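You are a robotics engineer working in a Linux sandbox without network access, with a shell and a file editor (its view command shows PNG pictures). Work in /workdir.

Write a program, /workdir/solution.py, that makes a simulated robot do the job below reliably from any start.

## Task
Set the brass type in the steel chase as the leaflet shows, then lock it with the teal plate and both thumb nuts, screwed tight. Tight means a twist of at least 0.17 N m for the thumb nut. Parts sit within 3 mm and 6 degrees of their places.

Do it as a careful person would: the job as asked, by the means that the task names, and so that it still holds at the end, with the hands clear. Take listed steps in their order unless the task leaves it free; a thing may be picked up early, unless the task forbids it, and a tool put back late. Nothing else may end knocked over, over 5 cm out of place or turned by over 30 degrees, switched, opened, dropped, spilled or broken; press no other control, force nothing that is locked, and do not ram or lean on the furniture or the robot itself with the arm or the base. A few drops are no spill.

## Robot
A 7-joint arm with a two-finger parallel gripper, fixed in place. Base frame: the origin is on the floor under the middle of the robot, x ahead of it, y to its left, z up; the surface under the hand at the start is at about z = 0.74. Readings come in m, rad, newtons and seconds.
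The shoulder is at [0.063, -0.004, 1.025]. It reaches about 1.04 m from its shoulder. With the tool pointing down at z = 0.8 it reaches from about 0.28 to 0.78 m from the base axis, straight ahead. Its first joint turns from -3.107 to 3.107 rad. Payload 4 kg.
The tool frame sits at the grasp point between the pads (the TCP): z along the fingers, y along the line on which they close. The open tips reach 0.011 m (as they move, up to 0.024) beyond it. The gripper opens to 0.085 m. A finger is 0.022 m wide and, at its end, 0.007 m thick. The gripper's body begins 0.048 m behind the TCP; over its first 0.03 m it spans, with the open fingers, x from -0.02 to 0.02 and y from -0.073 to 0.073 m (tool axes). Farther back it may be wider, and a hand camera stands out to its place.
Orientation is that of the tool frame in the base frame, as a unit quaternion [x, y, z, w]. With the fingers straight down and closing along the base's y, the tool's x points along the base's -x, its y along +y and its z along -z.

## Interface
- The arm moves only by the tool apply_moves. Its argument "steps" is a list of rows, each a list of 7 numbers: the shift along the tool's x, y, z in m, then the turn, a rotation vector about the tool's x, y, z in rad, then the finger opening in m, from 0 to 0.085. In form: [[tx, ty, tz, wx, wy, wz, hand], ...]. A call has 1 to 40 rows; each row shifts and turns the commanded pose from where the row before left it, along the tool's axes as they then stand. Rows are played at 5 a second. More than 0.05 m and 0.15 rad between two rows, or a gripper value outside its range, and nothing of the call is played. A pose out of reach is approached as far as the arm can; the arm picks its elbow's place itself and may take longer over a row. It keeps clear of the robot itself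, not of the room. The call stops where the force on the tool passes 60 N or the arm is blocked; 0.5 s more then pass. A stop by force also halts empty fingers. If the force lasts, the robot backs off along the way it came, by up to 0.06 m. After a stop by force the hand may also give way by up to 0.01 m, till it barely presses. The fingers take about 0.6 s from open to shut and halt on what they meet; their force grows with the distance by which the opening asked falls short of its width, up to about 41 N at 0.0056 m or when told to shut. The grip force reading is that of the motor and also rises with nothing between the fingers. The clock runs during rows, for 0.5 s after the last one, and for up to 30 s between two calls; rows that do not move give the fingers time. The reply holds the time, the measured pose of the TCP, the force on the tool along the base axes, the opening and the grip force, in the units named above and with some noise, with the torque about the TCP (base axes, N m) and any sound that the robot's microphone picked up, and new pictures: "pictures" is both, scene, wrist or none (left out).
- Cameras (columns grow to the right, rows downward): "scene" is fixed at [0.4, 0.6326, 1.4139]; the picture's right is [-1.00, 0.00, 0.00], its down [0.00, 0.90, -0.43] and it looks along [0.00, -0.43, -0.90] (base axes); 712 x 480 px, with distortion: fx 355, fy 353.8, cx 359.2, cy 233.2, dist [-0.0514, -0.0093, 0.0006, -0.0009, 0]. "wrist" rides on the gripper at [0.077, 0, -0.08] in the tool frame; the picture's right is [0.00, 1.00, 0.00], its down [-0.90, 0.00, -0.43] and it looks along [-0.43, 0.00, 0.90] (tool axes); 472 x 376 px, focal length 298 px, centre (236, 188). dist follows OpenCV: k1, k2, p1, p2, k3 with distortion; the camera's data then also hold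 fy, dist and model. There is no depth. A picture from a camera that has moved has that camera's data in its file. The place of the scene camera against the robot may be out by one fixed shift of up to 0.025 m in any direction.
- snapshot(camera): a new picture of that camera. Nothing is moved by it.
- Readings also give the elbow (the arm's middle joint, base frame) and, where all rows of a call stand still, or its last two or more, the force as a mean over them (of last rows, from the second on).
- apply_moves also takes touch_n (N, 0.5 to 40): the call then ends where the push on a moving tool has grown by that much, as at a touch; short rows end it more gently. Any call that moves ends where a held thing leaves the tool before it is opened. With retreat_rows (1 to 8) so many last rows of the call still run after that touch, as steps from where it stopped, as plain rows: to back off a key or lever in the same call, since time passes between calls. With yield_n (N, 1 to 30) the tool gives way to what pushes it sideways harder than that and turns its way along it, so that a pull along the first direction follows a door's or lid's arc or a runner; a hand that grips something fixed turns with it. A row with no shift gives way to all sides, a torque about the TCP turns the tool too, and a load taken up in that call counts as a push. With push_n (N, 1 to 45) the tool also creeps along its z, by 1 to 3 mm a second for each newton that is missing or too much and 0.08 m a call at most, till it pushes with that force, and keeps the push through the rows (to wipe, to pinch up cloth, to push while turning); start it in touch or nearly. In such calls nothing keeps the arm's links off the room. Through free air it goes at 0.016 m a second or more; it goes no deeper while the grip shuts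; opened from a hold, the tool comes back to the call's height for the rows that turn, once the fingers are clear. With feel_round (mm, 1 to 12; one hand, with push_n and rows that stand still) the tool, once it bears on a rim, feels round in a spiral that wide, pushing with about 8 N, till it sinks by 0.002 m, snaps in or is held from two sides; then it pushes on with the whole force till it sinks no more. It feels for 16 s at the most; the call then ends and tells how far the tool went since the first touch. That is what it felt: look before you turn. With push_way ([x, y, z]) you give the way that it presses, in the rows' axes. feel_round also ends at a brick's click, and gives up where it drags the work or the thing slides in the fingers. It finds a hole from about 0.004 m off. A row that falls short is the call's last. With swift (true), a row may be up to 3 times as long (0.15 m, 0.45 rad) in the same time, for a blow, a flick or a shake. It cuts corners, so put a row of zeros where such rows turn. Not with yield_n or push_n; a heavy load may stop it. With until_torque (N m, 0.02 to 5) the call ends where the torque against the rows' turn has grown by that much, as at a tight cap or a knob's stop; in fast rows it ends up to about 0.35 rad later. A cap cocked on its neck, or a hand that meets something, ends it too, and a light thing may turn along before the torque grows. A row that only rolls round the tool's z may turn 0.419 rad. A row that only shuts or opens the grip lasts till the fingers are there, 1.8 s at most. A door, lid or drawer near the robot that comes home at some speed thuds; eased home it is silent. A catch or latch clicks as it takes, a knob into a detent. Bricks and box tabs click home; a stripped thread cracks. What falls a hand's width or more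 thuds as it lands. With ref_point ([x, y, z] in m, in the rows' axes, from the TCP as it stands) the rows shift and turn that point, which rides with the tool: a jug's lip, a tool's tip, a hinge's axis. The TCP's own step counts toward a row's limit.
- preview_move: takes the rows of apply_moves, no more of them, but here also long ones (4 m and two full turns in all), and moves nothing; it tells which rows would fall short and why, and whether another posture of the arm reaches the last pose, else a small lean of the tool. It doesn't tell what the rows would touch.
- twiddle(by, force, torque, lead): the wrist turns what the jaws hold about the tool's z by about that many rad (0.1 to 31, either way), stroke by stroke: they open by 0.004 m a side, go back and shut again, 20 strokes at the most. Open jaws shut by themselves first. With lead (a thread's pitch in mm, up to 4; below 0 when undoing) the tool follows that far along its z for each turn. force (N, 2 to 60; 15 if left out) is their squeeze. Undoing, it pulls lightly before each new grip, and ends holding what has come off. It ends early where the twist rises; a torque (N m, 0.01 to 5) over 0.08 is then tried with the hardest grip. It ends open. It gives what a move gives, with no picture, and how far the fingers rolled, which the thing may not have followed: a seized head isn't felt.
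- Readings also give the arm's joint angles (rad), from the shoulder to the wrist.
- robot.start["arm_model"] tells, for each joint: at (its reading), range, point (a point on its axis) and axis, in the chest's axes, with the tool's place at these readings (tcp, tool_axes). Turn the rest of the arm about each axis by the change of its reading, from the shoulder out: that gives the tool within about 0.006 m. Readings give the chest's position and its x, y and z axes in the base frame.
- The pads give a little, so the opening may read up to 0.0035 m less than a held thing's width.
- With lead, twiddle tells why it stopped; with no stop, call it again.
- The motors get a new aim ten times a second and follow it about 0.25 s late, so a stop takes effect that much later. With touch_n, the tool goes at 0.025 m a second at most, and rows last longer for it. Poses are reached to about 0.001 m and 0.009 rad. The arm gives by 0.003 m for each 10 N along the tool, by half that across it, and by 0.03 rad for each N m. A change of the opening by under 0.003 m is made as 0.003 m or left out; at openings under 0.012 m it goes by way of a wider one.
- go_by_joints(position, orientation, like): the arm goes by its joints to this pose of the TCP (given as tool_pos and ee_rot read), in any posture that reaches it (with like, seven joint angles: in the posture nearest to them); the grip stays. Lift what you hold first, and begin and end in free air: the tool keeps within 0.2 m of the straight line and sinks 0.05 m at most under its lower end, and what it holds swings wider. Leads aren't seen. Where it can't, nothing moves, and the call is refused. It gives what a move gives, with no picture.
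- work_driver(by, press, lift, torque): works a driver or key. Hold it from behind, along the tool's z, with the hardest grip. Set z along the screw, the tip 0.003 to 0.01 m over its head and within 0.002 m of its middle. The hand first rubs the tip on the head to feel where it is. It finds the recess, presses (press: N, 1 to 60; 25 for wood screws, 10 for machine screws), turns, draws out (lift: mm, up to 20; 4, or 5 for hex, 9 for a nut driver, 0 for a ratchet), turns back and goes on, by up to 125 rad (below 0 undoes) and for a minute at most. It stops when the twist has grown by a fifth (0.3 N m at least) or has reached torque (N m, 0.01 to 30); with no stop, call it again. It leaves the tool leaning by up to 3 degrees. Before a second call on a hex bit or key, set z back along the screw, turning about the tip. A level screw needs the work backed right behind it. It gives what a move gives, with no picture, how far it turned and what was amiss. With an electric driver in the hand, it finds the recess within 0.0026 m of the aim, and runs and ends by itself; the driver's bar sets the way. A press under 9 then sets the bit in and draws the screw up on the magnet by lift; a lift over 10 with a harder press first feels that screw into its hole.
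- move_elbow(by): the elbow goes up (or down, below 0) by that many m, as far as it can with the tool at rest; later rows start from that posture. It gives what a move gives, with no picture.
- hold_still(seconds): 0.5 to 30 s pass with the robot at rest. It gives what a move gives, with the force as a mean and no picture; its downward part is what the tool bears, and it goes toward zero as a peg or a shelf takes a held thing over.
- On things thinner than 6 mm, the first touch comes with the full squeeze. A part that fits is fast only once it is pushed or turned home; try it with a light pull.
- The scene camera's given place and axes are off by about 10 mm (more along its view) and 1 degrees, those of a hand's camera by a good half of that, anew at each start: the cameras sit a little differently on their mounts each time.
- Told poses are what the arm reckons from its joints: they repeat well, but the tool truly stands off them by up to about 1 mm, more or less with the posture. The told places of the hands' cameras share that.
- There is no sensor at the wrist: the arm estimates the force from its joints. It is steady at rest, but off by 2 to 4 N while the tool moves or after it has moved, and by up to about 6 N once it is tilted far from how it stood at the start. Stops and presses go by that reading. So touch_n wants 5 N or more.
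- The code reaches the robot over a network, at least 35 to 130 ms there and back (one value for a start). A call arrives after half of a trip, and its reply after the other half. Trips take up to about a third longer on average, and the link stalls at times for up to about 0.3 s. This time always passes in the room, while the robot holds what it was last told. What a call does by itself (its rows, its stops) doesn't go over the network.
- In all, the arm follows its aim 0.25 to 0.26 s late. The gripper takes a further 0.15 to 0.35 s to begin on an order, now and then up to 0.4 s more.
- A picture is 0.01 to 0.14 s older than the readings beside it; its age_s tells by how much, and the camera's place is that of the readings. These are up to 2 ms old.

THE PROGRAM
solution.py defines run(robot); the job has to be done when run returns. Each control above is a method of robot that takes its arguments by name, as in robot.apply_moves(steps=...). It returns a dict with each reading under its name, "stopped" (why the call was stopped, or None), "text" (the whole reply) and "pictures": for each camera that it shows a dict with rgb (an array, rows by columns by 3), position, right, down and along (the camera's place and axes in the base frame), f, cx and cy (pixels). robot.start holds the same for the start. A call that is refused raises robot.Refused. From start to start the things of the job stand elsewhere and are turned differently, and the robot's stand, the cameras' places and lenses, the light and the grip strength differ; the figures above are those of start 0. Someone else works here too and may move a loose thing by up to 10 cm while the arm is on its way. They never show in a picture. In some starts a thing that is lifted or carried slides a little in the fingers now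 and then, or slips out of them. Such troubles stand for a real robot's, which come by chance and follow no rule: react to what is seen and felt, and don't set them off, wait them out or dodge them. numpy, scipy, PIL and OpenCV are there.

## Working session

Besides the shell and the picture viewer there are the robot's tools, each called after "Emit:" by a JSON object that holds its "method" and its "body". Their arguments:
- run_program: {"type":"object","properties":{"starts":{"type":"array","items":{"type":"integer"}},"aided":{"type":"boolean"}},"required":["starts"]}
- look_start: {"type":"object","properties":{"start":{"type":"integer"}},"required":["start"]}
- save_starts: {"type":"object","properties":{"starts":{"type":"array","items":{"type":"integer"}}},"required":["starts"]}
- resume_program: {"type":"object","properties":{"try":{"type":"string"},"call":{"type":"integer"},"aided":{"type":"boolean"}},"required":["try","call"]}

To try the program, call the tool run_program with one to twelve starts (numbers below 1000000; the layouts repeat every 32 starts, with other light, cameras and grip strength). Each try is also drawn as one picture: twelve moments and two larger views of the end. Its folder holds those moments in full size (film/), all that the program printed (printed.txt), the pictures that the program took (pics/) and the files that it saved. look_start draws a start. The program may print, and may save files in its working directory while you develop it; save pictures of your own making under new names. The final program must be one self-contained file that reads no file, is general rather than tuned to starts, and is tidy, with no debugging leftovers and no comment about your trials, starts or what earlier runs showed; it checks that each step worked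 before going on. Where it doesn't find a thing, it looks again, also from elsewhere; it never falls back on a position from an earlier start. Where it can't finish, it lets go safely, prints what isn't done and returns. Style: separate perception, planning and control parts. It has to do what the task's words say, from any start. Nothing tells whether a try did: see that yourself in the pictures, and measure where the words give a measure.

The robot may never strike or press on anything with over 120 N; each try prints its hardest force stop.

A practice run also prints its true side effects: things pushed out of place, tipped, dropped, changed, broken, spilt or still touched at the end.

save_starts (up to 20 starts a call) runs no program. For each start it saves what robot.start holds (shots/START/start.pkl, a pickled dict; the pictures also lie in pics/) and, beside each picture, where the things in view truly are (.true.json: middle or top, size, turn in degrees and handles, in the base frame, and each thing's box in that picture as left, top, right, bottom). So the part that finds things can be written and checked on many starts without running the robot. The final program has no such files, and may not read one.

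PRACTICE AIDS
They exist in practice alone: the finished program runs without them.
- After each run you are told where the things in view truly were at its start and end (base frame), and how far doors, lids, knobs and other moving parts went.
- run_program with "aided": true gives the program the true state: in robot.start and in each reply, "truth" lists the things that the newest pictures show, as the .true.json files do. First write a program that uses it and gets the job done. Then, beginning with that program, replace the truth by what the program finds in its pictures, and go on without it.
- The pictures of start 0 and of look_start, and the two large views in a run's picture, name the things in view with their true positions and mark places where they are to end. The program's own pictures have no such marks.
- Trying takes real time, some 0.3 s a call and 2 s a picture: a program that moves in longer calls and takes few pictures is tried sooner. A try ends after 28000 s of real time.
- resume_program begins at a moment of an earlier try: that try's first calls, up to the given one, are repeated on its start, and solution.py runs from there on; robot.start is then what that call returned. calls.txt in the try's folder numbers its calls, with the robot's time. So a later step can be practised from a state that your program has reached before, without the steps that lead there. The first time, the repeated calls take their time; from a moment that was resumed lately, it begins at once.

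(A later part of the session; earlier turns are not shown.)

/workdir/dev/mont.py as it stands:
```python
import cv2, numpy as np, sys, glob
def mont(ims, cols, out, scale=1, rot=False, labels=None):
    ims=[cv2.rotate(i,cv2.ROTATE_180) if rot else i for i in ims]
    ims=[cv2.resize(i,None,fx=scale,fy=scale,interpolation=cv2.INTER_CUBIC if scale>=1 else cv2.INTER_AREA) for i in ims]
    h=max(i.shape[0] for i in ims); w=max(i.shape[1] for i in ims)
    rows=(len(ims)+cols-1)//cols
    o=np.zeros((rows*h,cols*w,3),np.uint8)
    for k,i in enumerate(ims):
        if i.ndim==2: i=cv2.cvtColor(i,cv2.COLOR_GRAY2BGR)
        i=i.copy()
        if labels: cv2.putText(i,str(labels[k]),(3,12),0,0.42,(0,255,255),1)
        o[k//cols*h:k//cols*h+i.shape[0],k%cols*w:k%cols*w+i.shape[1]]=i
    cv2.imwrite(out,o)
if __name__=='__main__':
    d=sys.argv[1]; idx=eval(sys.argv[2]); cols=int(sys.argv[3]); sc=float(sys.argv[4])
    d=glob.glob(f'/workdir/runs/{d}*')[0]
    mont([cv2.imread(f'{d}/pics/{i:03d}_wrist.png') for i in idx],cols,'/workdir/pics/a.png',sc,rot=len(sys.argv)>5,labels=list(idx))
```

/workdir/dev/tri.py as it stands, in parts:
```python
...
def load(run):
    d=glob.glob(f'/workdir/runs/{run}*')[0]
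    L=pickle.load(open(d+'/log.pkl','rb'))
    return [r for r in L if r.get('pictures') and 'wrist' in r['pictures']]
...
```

View /workdir/pics/a.png

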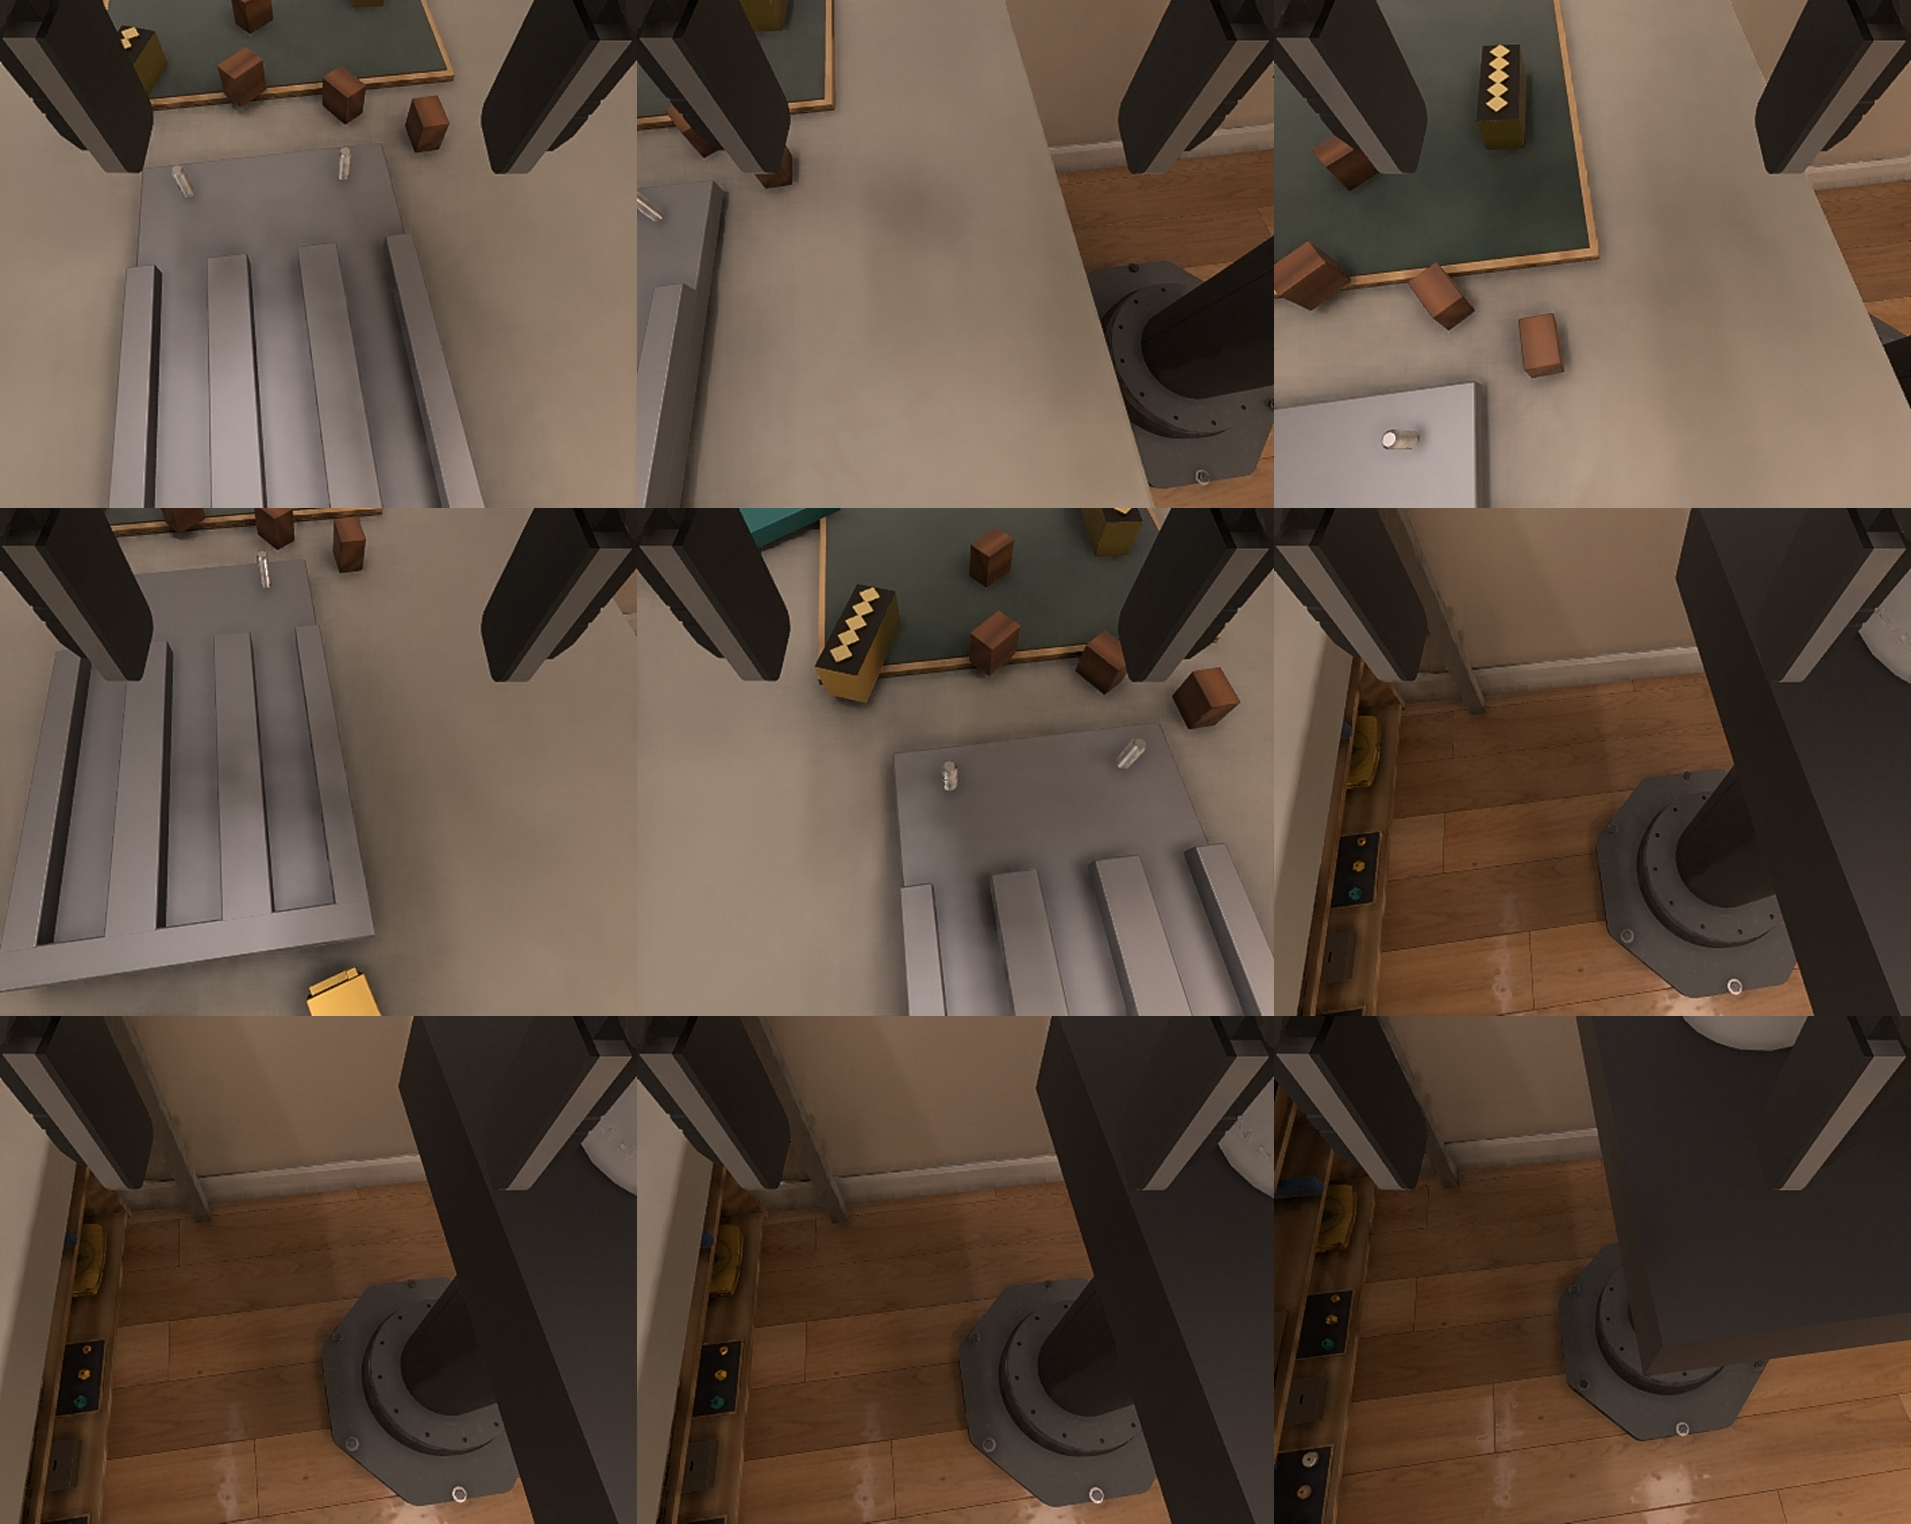

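View /workdir/pics/b.png

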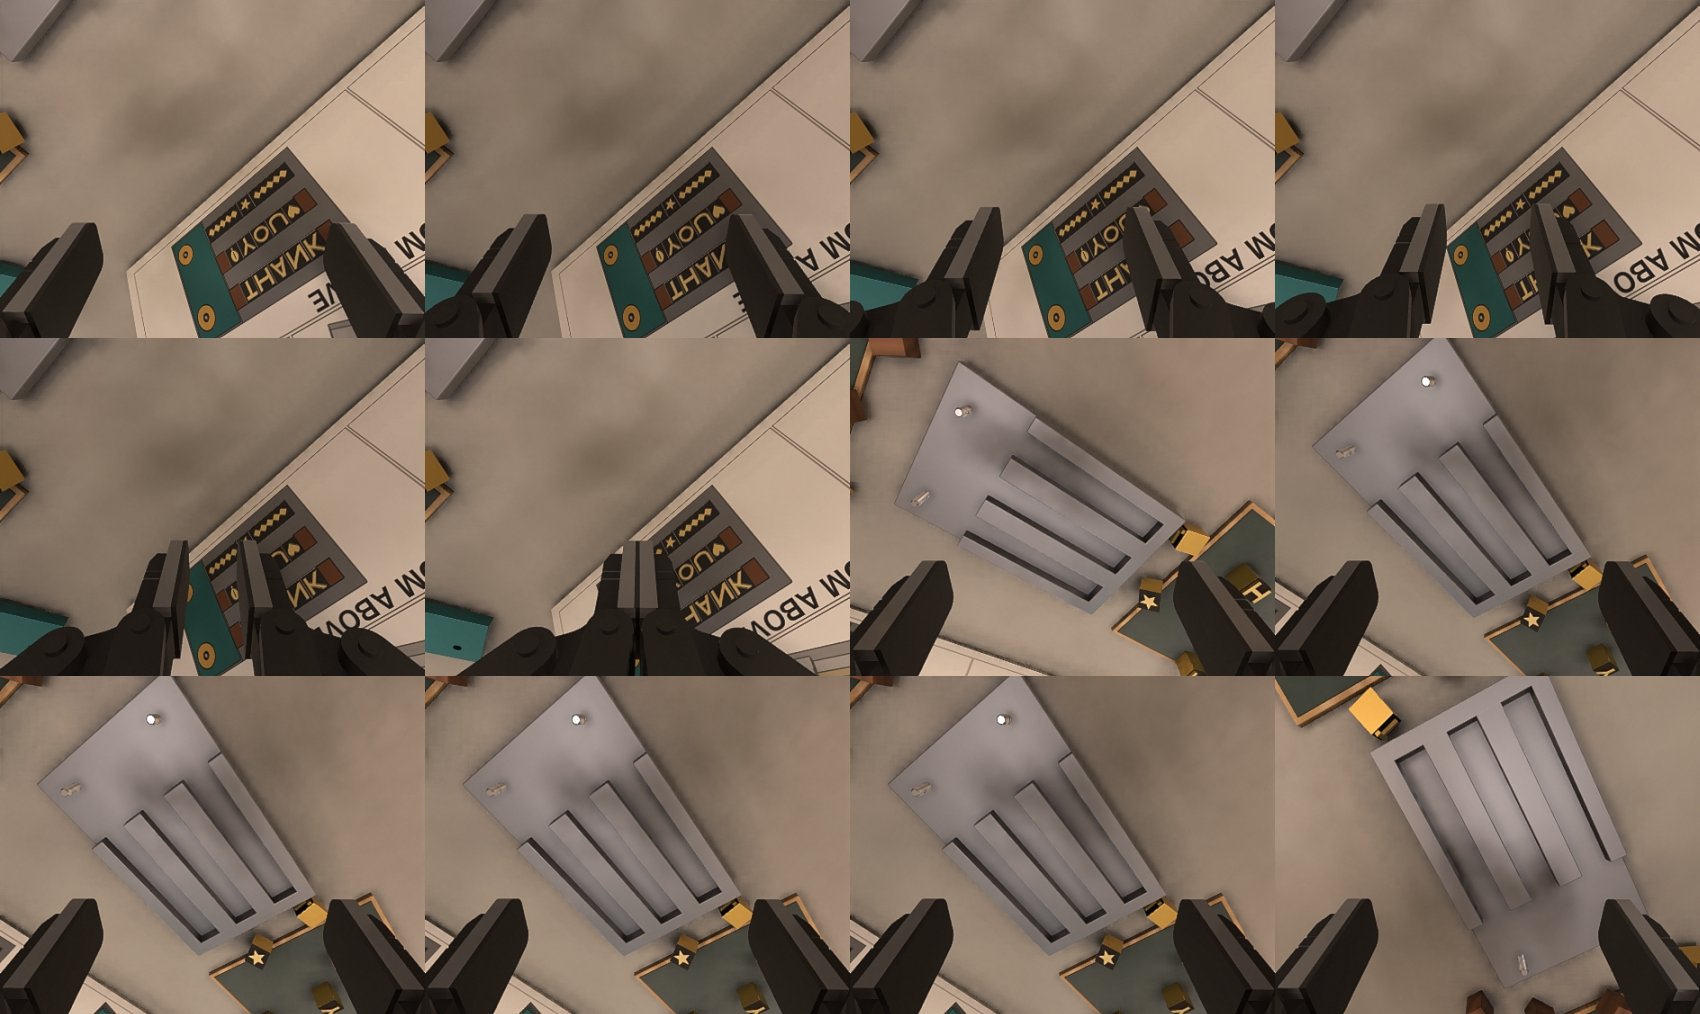

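```bash
cd /workdir; python3 -c "
import pickle,numpy as np
L=pickle.load(open('runs/005_start0/log.pkl','rb'))
for k,r in enumerate(L[7:24]):
    print(k+7,r['tool_pos'],r['ee_rot'],r['joint angles'],r.get(\"joints allow a turn about the tool's z of\"),r['stopped'])
print(L[11]['text']); print(L[12]['text']); print(L[12].keys())
"
```

```text
7 [0.5506, 0.0506, 0.9507] [0.0, 1.0, -0.001, 0.003] [-0.288, 0.602, -0.651, 1.473, 0.382, 1.19, 2.723] [6.283, -0.873] None
8 [0.5777, 0.0791, 0.8745] [0.0, 1.0, 0.0, 0.0] [-0.188, 0.754, -0.597, 1.464, 0.456, 1.063, 2.637] [6.283, -0.873] None
9 [0.5801, 0.0706, 0.8731] [-0.296, 0.955, 0.001, -0.001] [-0.354, 0.876, -0.932, 1.454, 0.728, 1.182, 3.06] [6.283, -0.175] None
10 [0.5841, 0.0653, 0.8721] [-0.459, 0.889, 0.0, 0.0] [-0.421, 1.503, -1.946, 1.44, 1.55, 1.951, 3.06] [6.109, 0.0] None
11 [0.5841, 0.0655, 0.8723] [-0.459, 0.889, 0.0, -0.001] [-0.389, 1.566, -2.047, 1.44, 1.632, 2.044, 3.058] [6.109, 0.0] None
12 [0.5841, 0.0654, 0.8724] [-0.459, 0.889, -0.001, 0.0] [-0.389, 1.564, -2.046, 1.44, 1.632, 2.046, 3.056] [6.109, 0.0] None
13 [0.5841, 0.0654, 0.8724] [-0.459, 0.889, -0.001, 0.0] [-0.389, 1.564, -2.046, 1.44, 1.632, 2.046, 3.056] [6.109, 0.0] None
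14 [0.5881, 0.1338, 0.9484] [0.269, 0.963, -0.003, -0.001] [-0.302, 1.147, -1.599, 1.25, 1.175, 1.731, 1.611] [6.109, -1.396] None
15 [0.5838, 0.0611, 0.852] [0.843, 0.517, 0.127, -0.078] [-0.716, 1.222, -1.485, 1.648, 1.164, 1.173, 0.216] [4.887, -2.967] None
16 [0.6117, 0.1132, 0.8473] [0.844, 0.515, -0.13, 0.075] [-0.082, 1.213, -1.176, 1.03, 1.127, 1.735, 0.255] [3.491, -2.793] None
17 [0.5897, 0.0724, 0.8177] [0.852, 0.523, 0.0, 0.001] [-0.447, 1.196, -1.309, 1.468, 1.164, 1.367, 0.171] [4.712, -2.967] None
18 [0.6184, 0.1256, 0.9434] [0.852, 0.523, 0.0, 0.0] [-0.272, 1.066, -1.372, 1.141, 1.035, 1.616, 0.271] [4.363, -2.793] None
19 [0.613, 0.0701, 0.8519] [0.232, 0.961, 0.036, -0.144] [-0.358, 1.382, -1.564, 0.977, 1.138, 1.801, 1.998] [5.76, -1.047] None
20 [0.56, 0.0967, 0.8462] [0.232, 0.961, -0.034, 0.147] [-0.414, 1.194, -1.491, 1.806, 1.513, 1.491, 1.283] [4.363, -1.745] None
21 [0.6016, 0.0756, 0.8177] [0.233, 0.973, -0.001, -0.002] [-0.436, 1.332, -1.499, 1.408, 1.319, 1.545, 1.712] [6.283, -1.396] None
22 [0.7828, 0.0262, 0.8502] [0.343, 0.939, -0.002, 0.002] [0.037, 1.4, -1.372, 0.031, 1.37, 1.733, 2.374] [5.411, -0.698] None
23 [0.7862, 0.0198, 0.8409] [0.343, 0.939, 0.0, 0.004] [0.033, 1.414, -1.368, 0.021, 1.37, 1.717, 2.389] [5.411, -0.698] None
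time_s: 23.1
tool_pos: [0.5841, 0.0655, 0.8723]
ee_rot: [-0.459, 0.889, 0.0, -0.001]
contact_force: [0.1, -0.3, -1.7]
wrist_torque: [0.02, -0.01, -0.12]
opening: 0.0851
finger_force: 0.0
joint angles: [-0.389, 1.566, -2.047, 1.44, 1.632, 2.044, 3.058]
elbow: [0.4441, -0.173, 1.033]
out of reach, approached as far as the arm can: row 1 (row 1: joint 6, 7 at its end (1 is at the shoulder); short by 0.003 m and 0.122 rad)
joints allow a turn about the tool's z of: [6.109, 0.0]
chest position: [0.0, -0.0001, 1.0248]
chest axes: [[1.0, 0.0, 0.0], [0.0, 1.0, 0.0], [0.0, 0.0, 1.0]]
time_s: 23.9
tool_pos: [0.5841, 0.0654, 0.8724]
ee_rot: [-0.459, 0.889, -0.001, 0.0]
contact_force: [0.1, -0.3, -1.7]
wrist_torque: [0.01, -0.01, -0.12]
opening: 0.0851
finger_force: 0.1
joint angles: [-0.389, 1.564, -2.046, 1.44, 1.632, 2.046, 3.056]
elbow: [0.4441, -0.173, 1.033]
out of reach, approached as far as the arm can: row 1 (row 1: joint 6, 7 at its end (1 is at the shoulder); short by 0.002 m and 0.122 rad)
joints allow a turn about the tool's z of: [6.109, 0.0]
chest position: [0.0, -0.0001, 1.0248]
chest axes: [[1.0, 0.0, 0.0], [0.0, 1.0, 0.0], [0.0, 0.0, 1.0]]
dict_keys(['stopped', 'text', 'time_s', 'tool_pos', 'ee_rot', 'contact_force', 'wrist_torque', 'opening', 'finger_force', 'joint angles', 'elbow', 'out of reach, approached as far as the arm can', "joints allow a turn about the tool's z of", 'chest position', 'chest axes', 'truth', 'pictures'])
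```

```bash
cd /workdir; python3 -c "
import pickle,numpy as np
L=pickle.load(open('runs/005_start0/log.pkl','rb'))
S={}
for r in L:
    for t in r.get('truth') or []:
        S[(t['name'],tuple(t['centre']))]=t
for k,t in S.items():
    if 'die' not in k[0] and 'spacer' not in k[0]: print(t)
print([len(r.get('truth') or []) for r in L])
import json
for i in range(32):
    t=json.load(open(f'shots/{i}/pics/000_scene.true.json'))['things']
    c=np.array([x['centre'] for x in t]); r=np.hypot(c[:,0]-0.06,c[:,1])
    D=np.linalg.norm(c[:,None,:2]-c[None,:,:2],axis=2)+np.eye(len(c))
    print(i,c.min(0)[:2],c.max(0)[:2],'reach',r.max().round(3),(r>0.715).sum(),'mind',D.min().round(3))
"; python3 -c "
import cv2, numpy as np, sys
sys.path.insert(0,'dev')
from mont import *
mont([cv2.imread(f'shots/{i}/pics/000_wrist.png') for i in range(32)],6,'pics/a.png',0.68,True,labels=list(range(32)))
"
```

```text
[16, 16, 16, 16, 16, 16, 16, 16, 16, 16, 16, 16, 16, 16, 16, 16, 16, 16, 16, 16, 16, 16, 16, 16, 16, 16, 16, 16, 16, 16, 16, 16, 16, 16, 16, 16, 16, 16, 16, 16, 16, 16, 16, 16, 16]
0 [ 0.486 -0.169] [0.731 0.468] reach 0.745 2 mind 0.043
1 [ 0.567 -0.136] [0.754 0.468] reach 0.789 5 mind 0.039
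2 [ 0.463 -0.06 ] [0.654 0.56 ] reach 0.807 3 mind 0.04
3 [ 0.465 -0.298] [0.685 0.366] reach 0.686 0 mind 0.038
4 [ 0.512 -0.246] [0.736 0.401] reach 0.731 1 mind 0.036
5 [ 0.549 -0.231] [0.787 0.411] reach 0.785 3 mind 0.042
6 [ 0.405 -0.233] [0.629 0.41 ] reach 0.648 0 mind 0.045
7 [ 0.419 -0.128] [0.631 0.51 ] reach 0.697 0 mind 0.042
8 [ 0.467 -0.245] [0.676 0.401] reach 0.688 0 mind 0.045
9 [ 0.513 -0.293] [0.738 0.353] reach 0.711 0 mind 0.025
10 [ 0.448 -0.106] [0.64  0.511] reach 0.723 1 mind 0.036
11 [ 0.448 -0.226] [0.666 0.404] reach 0.676 0 mind 0.038
12 [ 0.502 -0.2  ] [0.736 0.451] reach 0.767 3 mind 0.046
13 [ 0.513 -0.25 ] [0.719 0.415] reach 0.737 2 mind 0.04
14 [ 0.498 -0.192] [0.723 0.451] reach 0.747 4 mind 0.04
15 [ 0.499 -0.186] [0.816 0.432] reach 0.839 3 mind 0.042
16 [ 0.453 -0.15 ] [0.672 0.516] reach 0.742 2 mind 0.043
17 [ 0.446 -0.281] [0.661 0.365] reach 0.657 0 mind 0.044
18 [ 0.386 -0.293] [0.622 0.361] reach 0.611 0 mind 0.043
19 [ 0.468 -0.133] [0.68  0.513] reach 0.741 3 mind 0.044
20 [ 0.466 -0.248] [0.675 0.414] reach 0.691 0 mind 0.044
21 [ 0.468 -0.116] [0.674 0.495] reach 0.725 1 mind 0.024
22 [ 0.45  -0.145] [0.677 0.501] reach 0.738 2 mind 0.042
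23 [ 0.386 -0.194] [0.608 0.467] reach 0.657 0 mind 0.038
24 [ 0.384 -0.136] [0.665 0.497] reach 0.729 2 mind 0.041
25 [ 0.446 -0.295] [0.682 0.358] reach 0.654 0 mind 0.043
26 [ 0.495 -0.182] [0.732 0.467] reach 0.77 3 mind 0.044
27 [ 0.449 -0.101] [0.687 0.559] reach 0.793 4 mind 0.038
28 [ 0.498 -0.284] [0.691 0.367] reach 0.686 0 mind 0.041
29 [ 0.436 -0.238] [0.639 0.415] reach 0.671 0 mind 0.036
30 [ 0.499 -0.282] [0.73  0.351] reach 0.707 0 mind 0.042
31 [ 0.464 -0.148] [0.677 0.516] reach 0.735 3 mind 0.039
```

View /workdir/pics/a.png

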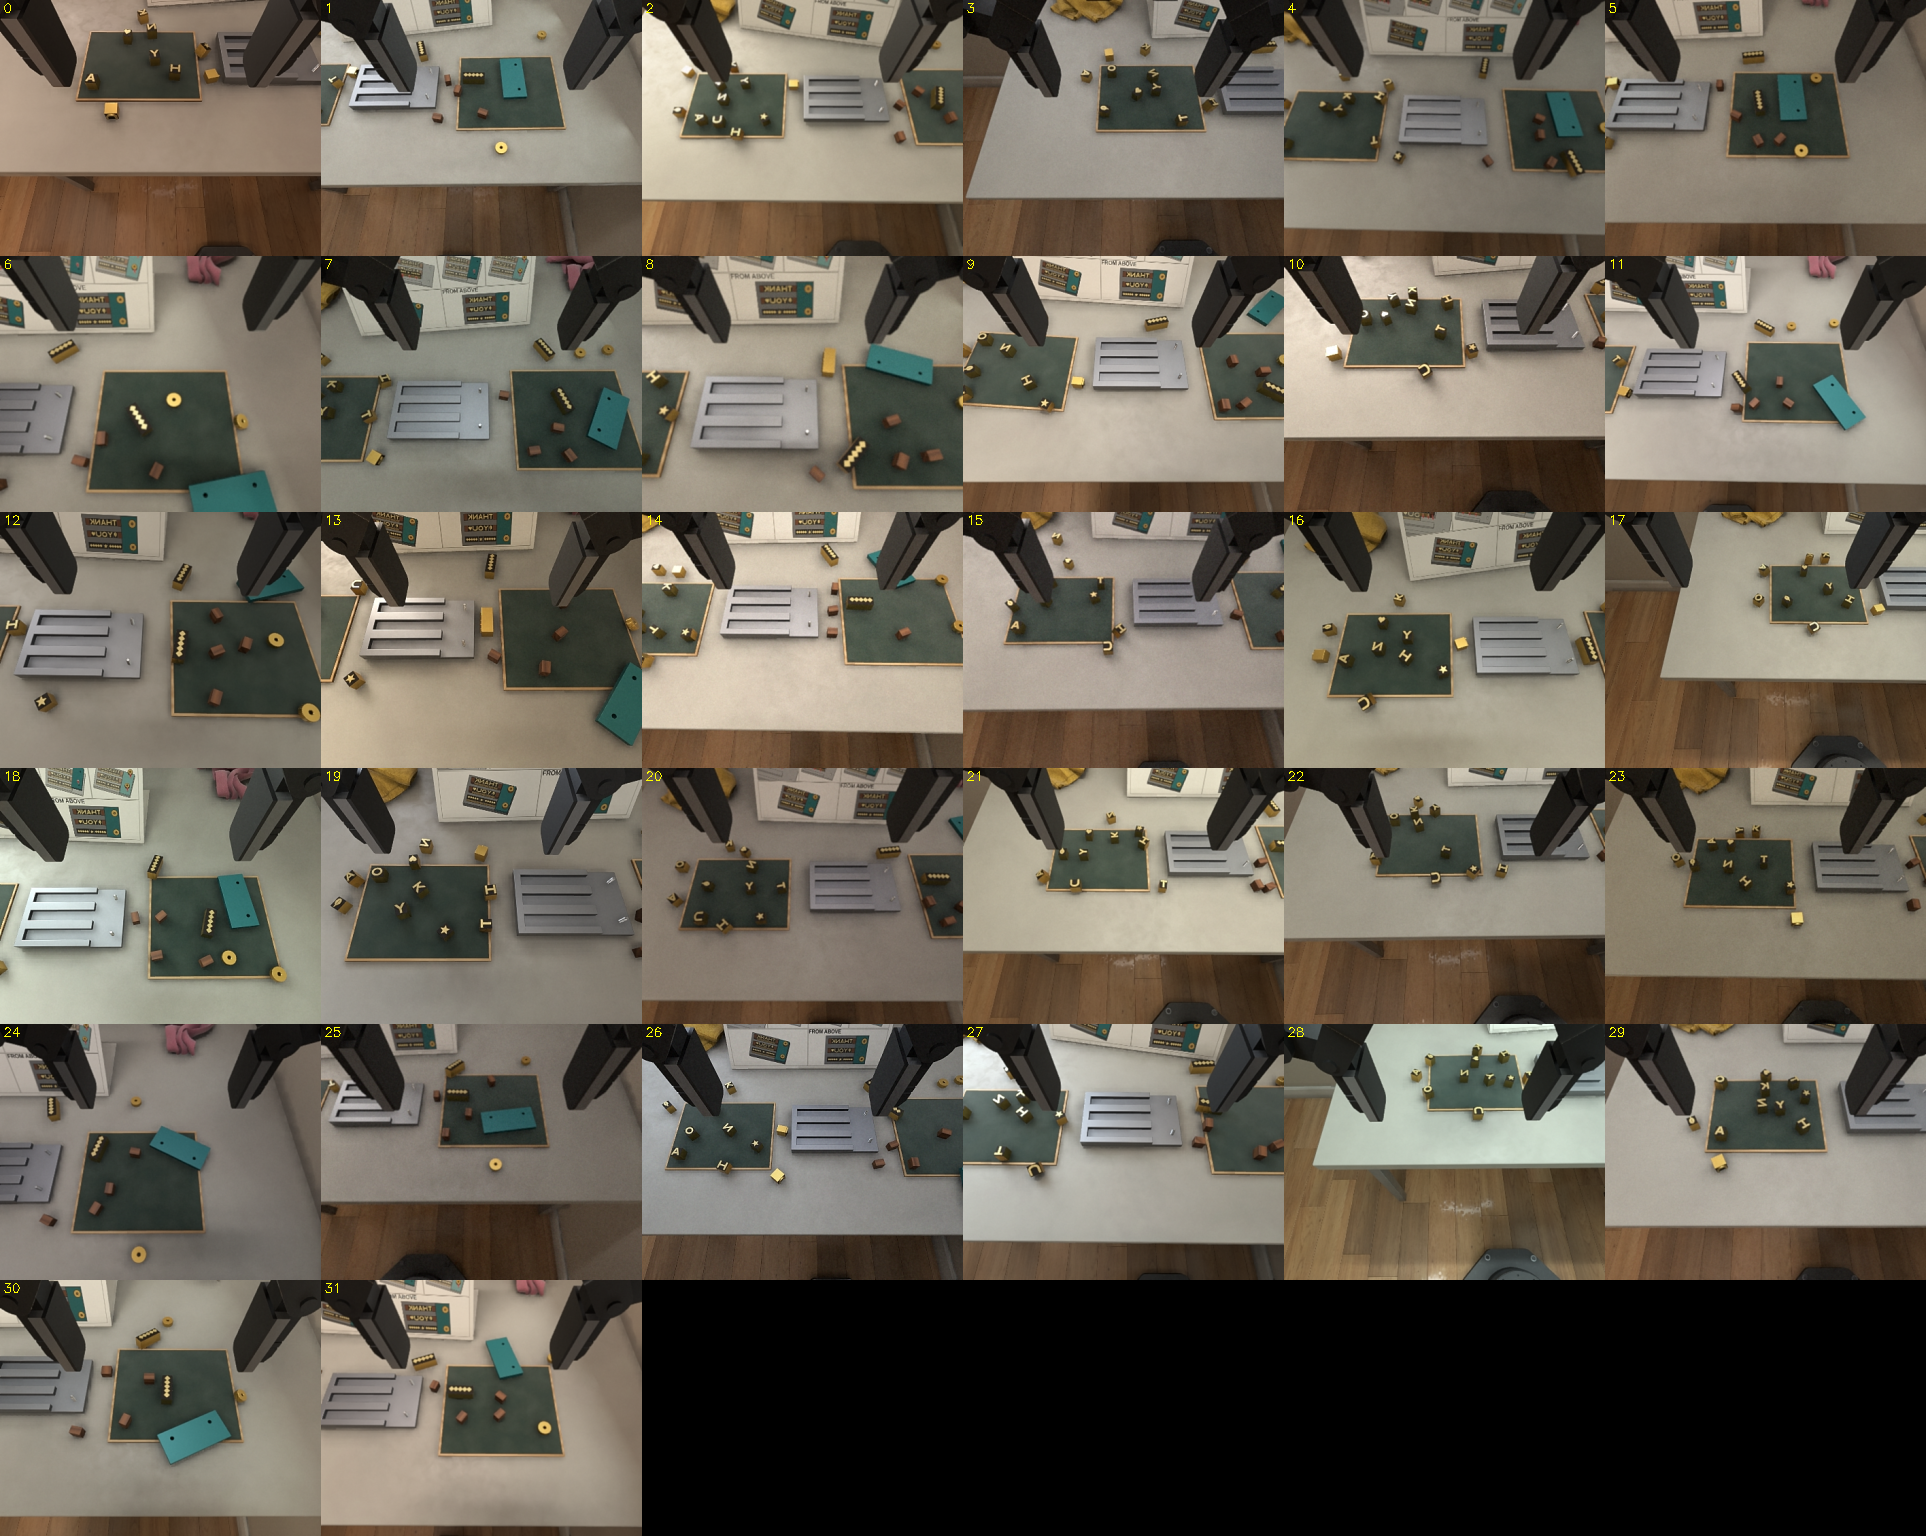

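```bash
cd /workdir; python3 -c "
import pickle,numpy as np
np.set_printoptions(precision=4,suppress=True,linewidth=200)
from scipy.spatial.transform import Rotation as Rot
for i in range(0,32,2):
    d=pickle.load(open(f'shots/{i}/start.pkl','rb')); w=d['pictures']['wrist']
    R=Rot.from_quat(d['ee_rot']).as_matrix(); C=np.array([w['right'],w['down'],w['along']]).T
    print(i,R.T@(w['position']-d['tool_pos']),R.T@C[:,2],R.T@C[:,0], d['joint angles'])
m=d['arm_model']
P=np.array(m['point']);A=np.array(m['axis']);q=np.array(m['at']);tcp=np.array(m['tcp']);T=np.array(m['tool_axes']).T
for j in range(7):
    Rj=Rot.from_rotvec(-A[j]*q[j]/np.linalg.norm(A[j])).as_matrix()
    P[j+1:]=(P[j+1:]-P[j])@Rj.T+P[j];A[j+1:]=A[j+1:]@Rj.T;tcp=Rj@(tcp-P[j])+P[j];T=Rj@T
print(P,A,tcp,T,m['range'])
"
```

```text
0 [ 0.077   0.0002 -0.0799] [-0.4299  0.0007  0.9029] [ 0.0002  1.     -0.0008] [0.607, 0.346, -0.169, 1.644, 0.063, 1.159, 2.351]
2 [ 0.0768 -0.0002 -0.0795] [-0.4298  0.      0.903 ] [0.0004 1.     0.0002] [0.527, 0.243, -0.227, 1.496, 0.054, 1.41, 2.384]
4 [ 0.0767  0.0002 -0.0796] [-0.4304  0.0019  0.9027] [-0.0004  1.     -0.0023] [-0.757, 0.567, -1.396, 1.422, 0.559, 1.6, 2.557]
6 [ 0.0771  0.0001 -0.0794] [-0.4295 -0.0004  0.9031] [-0.0015  1.     -0.0002] [-0.133, 0.492, 0.627, 1.368, -0.286, 1.372, -2.384]
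8 [ 0.0771 -0.0003 -0.0797] [-0.4301 -0.0018  0.9029] [-0.0008  1.      0.0015] [0.347, 0.522, 0.723, 1.471, -0.353, 1.278, -2.73]
10 [ 0.0771 -0.0002 -0.0795] [-0.4312  0.      0.9022] [0. 1. 0.] [0.778, 0.298, -0.038, 1.644, 0.01, 1.197, 2.325]
12 [ 0.077  -0.0002 -0.0793] [-0.4322  0.0007  0.9018] [ 0.0008  1.     -0.0004] [0.316, 0.513, 0.707, 1.459, -0.339, 1.293, -2.723]
14 [ 0.0767  0.0002 -0.0795] [-0.4291 -0.0013  0.9033] [-0.0016  1.      0.0007] [-0.78, 0.459, -1.148, 1.614, 0.428, 1.347, 2.716]
16 [ 0.077   0.0001 -0.0795] [-0.4311  0.0001  0.9023] [-0.0018  1.     -0.001 ] [0.401, 0.464, -0.291, 1.265, 0.131, 1.429, 2.457]
18 [ 0.0769  0.0004 -0.0797] [-0.4278 -0.0012  0.904 ] [-0.0016  1.      0.0006] [0.052, 0.328, 0.737, 1.497, -0.223, 1.4, -2.447]
20 [ 0.0769  0.0004 -0.0794] [-0.4292 -0.0011  0.9033] [-0.0004  1.      0.0011] [-0.414, 0.305, -1.0, 1.539, 0.258, 1.436, 2.541]
22 [ 0.077  -0.0001 -0.0795] [-0.4305  0.0011  0.9027] [ 0.0006  1.     -0.001 ] [0.887, 0.29, -0.033, 1.576, 0.01, 1.278, 2.222]
24 [ 0.0763 -0.     -0.0787] [-0.4295  0.0005  0.9031] [ 0.0003  1.     -0.0004] [-0.023, 0.471, 0.614, 1.33, -0.269, 1.422, -2.513]
26 [ 0.077  -0.0001 -0.0796] [-0.429   0.0005  0.9033] [0.0012 1.     0.    ] [-0.382, 0.41, -1.107, 1.487, 0.367, 1.47, 2.414]
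28 [ 0.0767  0.0003 -0.0795] [-0.43   -0.0017  0.9029] [-0.0005  1.      0.0015] [0.777, 0.204, -0.11, 1.684, 0.024, 1.253, 2.251]
30 [ 0.0769  0.0003 -0.0796] [-0.4282 -0.001   0.9037] [0.0004 1.     0.0012] [-0.267, 0.485, 0.501, 1.384, -0.232, 1.332, -2.367]
[[ 0.06    0.     -0.1284]
 [ 0.06   -0.0054  0.    ]
 [ 0.06   -0.0118  0.2104]
 [ 0.06   -0.0053  0.4207]
 [ 0.0599  0.0009  0.6291]
 [ 0.06    0.0012  0.7351]
 [ 0.06    0.0014  0.9025]] [[ 0.      0.      1.    ]
 [-0.0001  1.      0.    ]
 [-0.      0.0001 -1.    ]
 [-0.      1.      0.    ]
 [ 0.     -0.     -1.    ]
 [-0.      1.0001  0.    ]
 [ 0.0002  0.     -1.    ]] [0.0599 0.0014 1.0446] [[-1.     -0.     -0.0002]
 [ 0.     -1.     -0.    ]
 [-0.0002 -0.      1.    ]] [[-3.05433, 3.05433], [-2.19911, 2.19911], [-3.05433, 3.05433], [0.03491, 2.53073], [-3.05433, 3.05433], [-2.04204, 2.04204], [-3.05433, 3.05433]]
```

```bash
cd /workdir; cat > dev/base.py <<'EOF'
import numpy as np, cv2, pickle, os, sys, time
from scipy.spatial.transform import Rotation as Rot

DOWN = np.array([[-1.,0,0],[0,1,0],[0,0,-1]])
CAM_P = np.array([0.0769,0,-0.0795])
_s,_c=0.4298,0.9029
CAM_R = np.array([[0,1,0],[-_c,0,-_s],[-_s,0,_c]]).T
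def Rz(a): c,s=np.cos(a),np.sin(a); return np.array([[c,-s,0],[s,c,0],[0,0,1]])
def Ry(a): c,s=np.cos(a),np.sin(a); return np.array([[c,0,s],[0,1,0],[-s,0,c]])
def Rx(a): c,s=np.cos(a),np.sin(a); return np.array([[1,0,0],[0,c,-s],[0,s,c]])
def expm(v): return cv2.Rodrigues(np.asarray(v,float))[0]
def logm(R): return Rot.from_matrix(R).as_rotvec()
def wrap(a): return (a+np.pi)%(2*np.pi)-np.pi
SHOULDER=np.array([0.06,0,1.0248]); L1,L2,L3=0.4207,0.3144,0.3095
def ik(p,R):
    w=p-L3*R[:,2]-SHOULDER; d=np.linalg.norm(w)
    if d>L1+L2-0.004: return None
    j4=np.pi-np.arccos((L1*L1+L2*L2-d*d)/(2*L1*L2))
    j2=np.arccos(w[2]/d)-np.arccos((L1*L1+d*d-L2*L2)/(2*L1*d)); j1=np.arctan2(w[1],w[0])
    M=(Rz(j1)@Ry(j2+j4)).T@R@np.diag([-1.,-1,1])
    return np.array([j1,j2,0,j4,-np.arctan2(M[1,2],M[0,2]),np.arccos(np.clip(M[2,2],-1,1)),-np.arctan2(M[2,1],-M[2,0])])
def split(R):
    z=R[:,2]; ax=np.cross([0,0,-1.],z); n=np.linalg.norm(ax)
    sw=ax/n*np.arctan2(n,-z[2]) if n>1e-9 else np.zeros(3)
    M=expm(-sw)@R@DOWN.T
    return sw,np.arctan2(M[1,0],M[0,0])
class Arm:
    def __init__(s, robot):
        s.r = robot; s.log=[]; s.take(robot.start)
        s.hand = min(0.085, robot.start['opening'])
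    def take(s,r,tag=None):
        s.last=r; s.p=np.array(r['tool_pos']); s.R=Rot.from_quat(r['ee_rot']).as_matrix(); s.q=np.array(r['joint angles'])
        r['tag']=tag; s.log.append(r); return r
    def go(s,p,R=None,hand=None,pics=None,step=0.045,turn=0.14,tag=None,still=0,**kw):
        p=np.array(p,float); R=s.R if R is None else R; hand=s.hand if hand is None else hand
        q=ik(p,R); assert q is not None, p
        s0,y0=split(s.R); s1,y1=split(R)
        guess=(q[6]-s.q[6])+(q[0]-s.q[0])+(q[4]-s.q[4])*0.0
        dy=guess+wrap(y1-y0-guess)
        n=max(1,int(np.ceil(max(np.linalg.norm(p-s.p)/step,np.hypot(dy,np.linalg.norm(s1-s0))*1.05/turn))))
        rows=[];pc,Rc=s.p,s.R
        for i in range(1,n+1):
            t=i/n; pn=s.p+(p-s.p)*t; Rn=expm(s0+(s1-s0)*t)@Rz(y0+dy*t)@DOWN
            rows.append([float(v) for v in (*(Rc.T@(pn-pc)),*logm(Rc.T@Rn),hand)]); pc,Rc=pn,Rn
        rows+=[[0,0,0,0,0,0,hand]]*still
        while rows:
            part,rows=rows[:40],rows[40:]; a=dict(kw)
            if pics and not rows: a['pictures']=pics
            r=s.take(s.r.apply_moves(steps=part,**a),tag)
            short=[k for k in r if 'reach' in k]
            if short: print('SHORT',tag,r[short[0]],q.round(2),s.q)
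            if r['stopped'] or short: break
        s.hand=hand
        return s.last
    def joints(s,p,R):
        return s.take(s.r.go_by_joints(position=[float(v) for v in p],orientation=[float(v) for v in Rot.from_matrix(R).as_quat()],like=[float(v) for v in ik(np.array(p),R)]))
    def look(s,target,dist,R,**kw):
        return s.go(np.array(target)-dist*(R@CAM_R[:,2])-R@CAM_P,R,pics='wrist',**kw)
    def save(s, name='log.pkl'):
        pickle.dump(s.log, open(name,'wb'))
EOF
python3 -c "
import sys; sys.path.insert(0,'dev')
from base import *
for i in (0,2,10,22,28):
    d=pickle.load(open(f'shots/{i}/start.pkl','rb'))
    print(ik(np.array(d['tool_pos']),Rot.from_quat(d['ee_rot']).as_matrix()).round(2),d['joint angles'])
"
cat dev/base.py > solution.py; cat >> solution.py <<'EOF'

def run(robot):
    a = Arm(robot)
    truth={}
    for t in robot.start['truth']: truth[(t['name'],tuple(t['centre']))]=t
    sp=np.mean([t['centre'] for t in truth.values() if 'spacer' in t['name']],0)
    le=np.mean([t['centre'] for t in truth.values() if 'letter' in t['name']],0)
    c=np.array([(sp[0]+le[0])/2+0.015,(sp[1]+le[1])/2-0.03,0.75])
    R=Rz(np.pi)@DOWN
    R=Rz(-np.pi/2)@DOWN
    a.joints([0.55,0.5,0.95],R)
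    print(a.last['text'])
    for y in (0.5,0.36,0.22,0.08,-0.06,-0.2,-0.34):
        a.look([0.66,y,0.75],0.27,R,tag='survey')
    for y in (-0.34,-0.2,-0.06,0.08,0.22,0.36,0.5):
        a.look([0.50,y,0.75],0.27,R,tag='survey')
    print(a.q, ik(a.p,a.R))
    for yaw,tilt,d in ((-1.57,0,0.17),(-0.7,0,0.22),(-1.57,0.35,0.22),(-2.4,0,0.22),(3.14,0,0.22),(2.3,0.2,0.22),(1.57,0,0.17),(1.57,0.0,0.26)):
        a.look(c,d,Rz(yaw)@Ry(tilt)@DOWN,tag='chase')
        print(a.q, ik(a.p,a.R).round(2))
    for t in sorted(truth.values(),key=lambda t:t['centre'][1]):
        p=np.array(t['centre'])+[0,0,0.075]
        for yaw in sorted([np.radians(t['yaw'])+k*np.pi/2 for k in range(4)],key=lambda y:abs(wrap(y-np.pi/2)))[:1]:
            R=Rz(yaw)@DOWN
            while ik(p,R) is None or ik(p,R)[3]<0.3: p=p-0.01*np.array([p[0],p[1],0])
            a.go(p,R,pics='wrist',hand=0.05,tag=t)
    a.save()
EOF
```

```text
[ 0.73  0.34  0.    1.65 -0.    1.16  2.41] [0.607, 0.346, -0.169, 1.644, 0.063, 1.159, 2.351]
[ 0.71  0.23  0.    1.5  -0.    1.41  2.44] [0.527, 0.243, -0.227, 1.496, 0.054, 1.41, 2.384]
[ 0.81  0.3   0.    1.65 -0.    1.2   2.33] [0.778, 0.298, -0.038, 1.644, 0.01, 1.197, 2.325]
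[ 0.91  0.29  0.    1.58 -0.    1.28  2.23] [0.887, 0.29, -0.033, 1.576, 0.01, 1.278, 2.222]
[0.87 0.2  0.   1.69 0.   1.25 2.27] [0.777, 0.204, -0.11, 1.684, 0.024, 1.253, 2.251]
```

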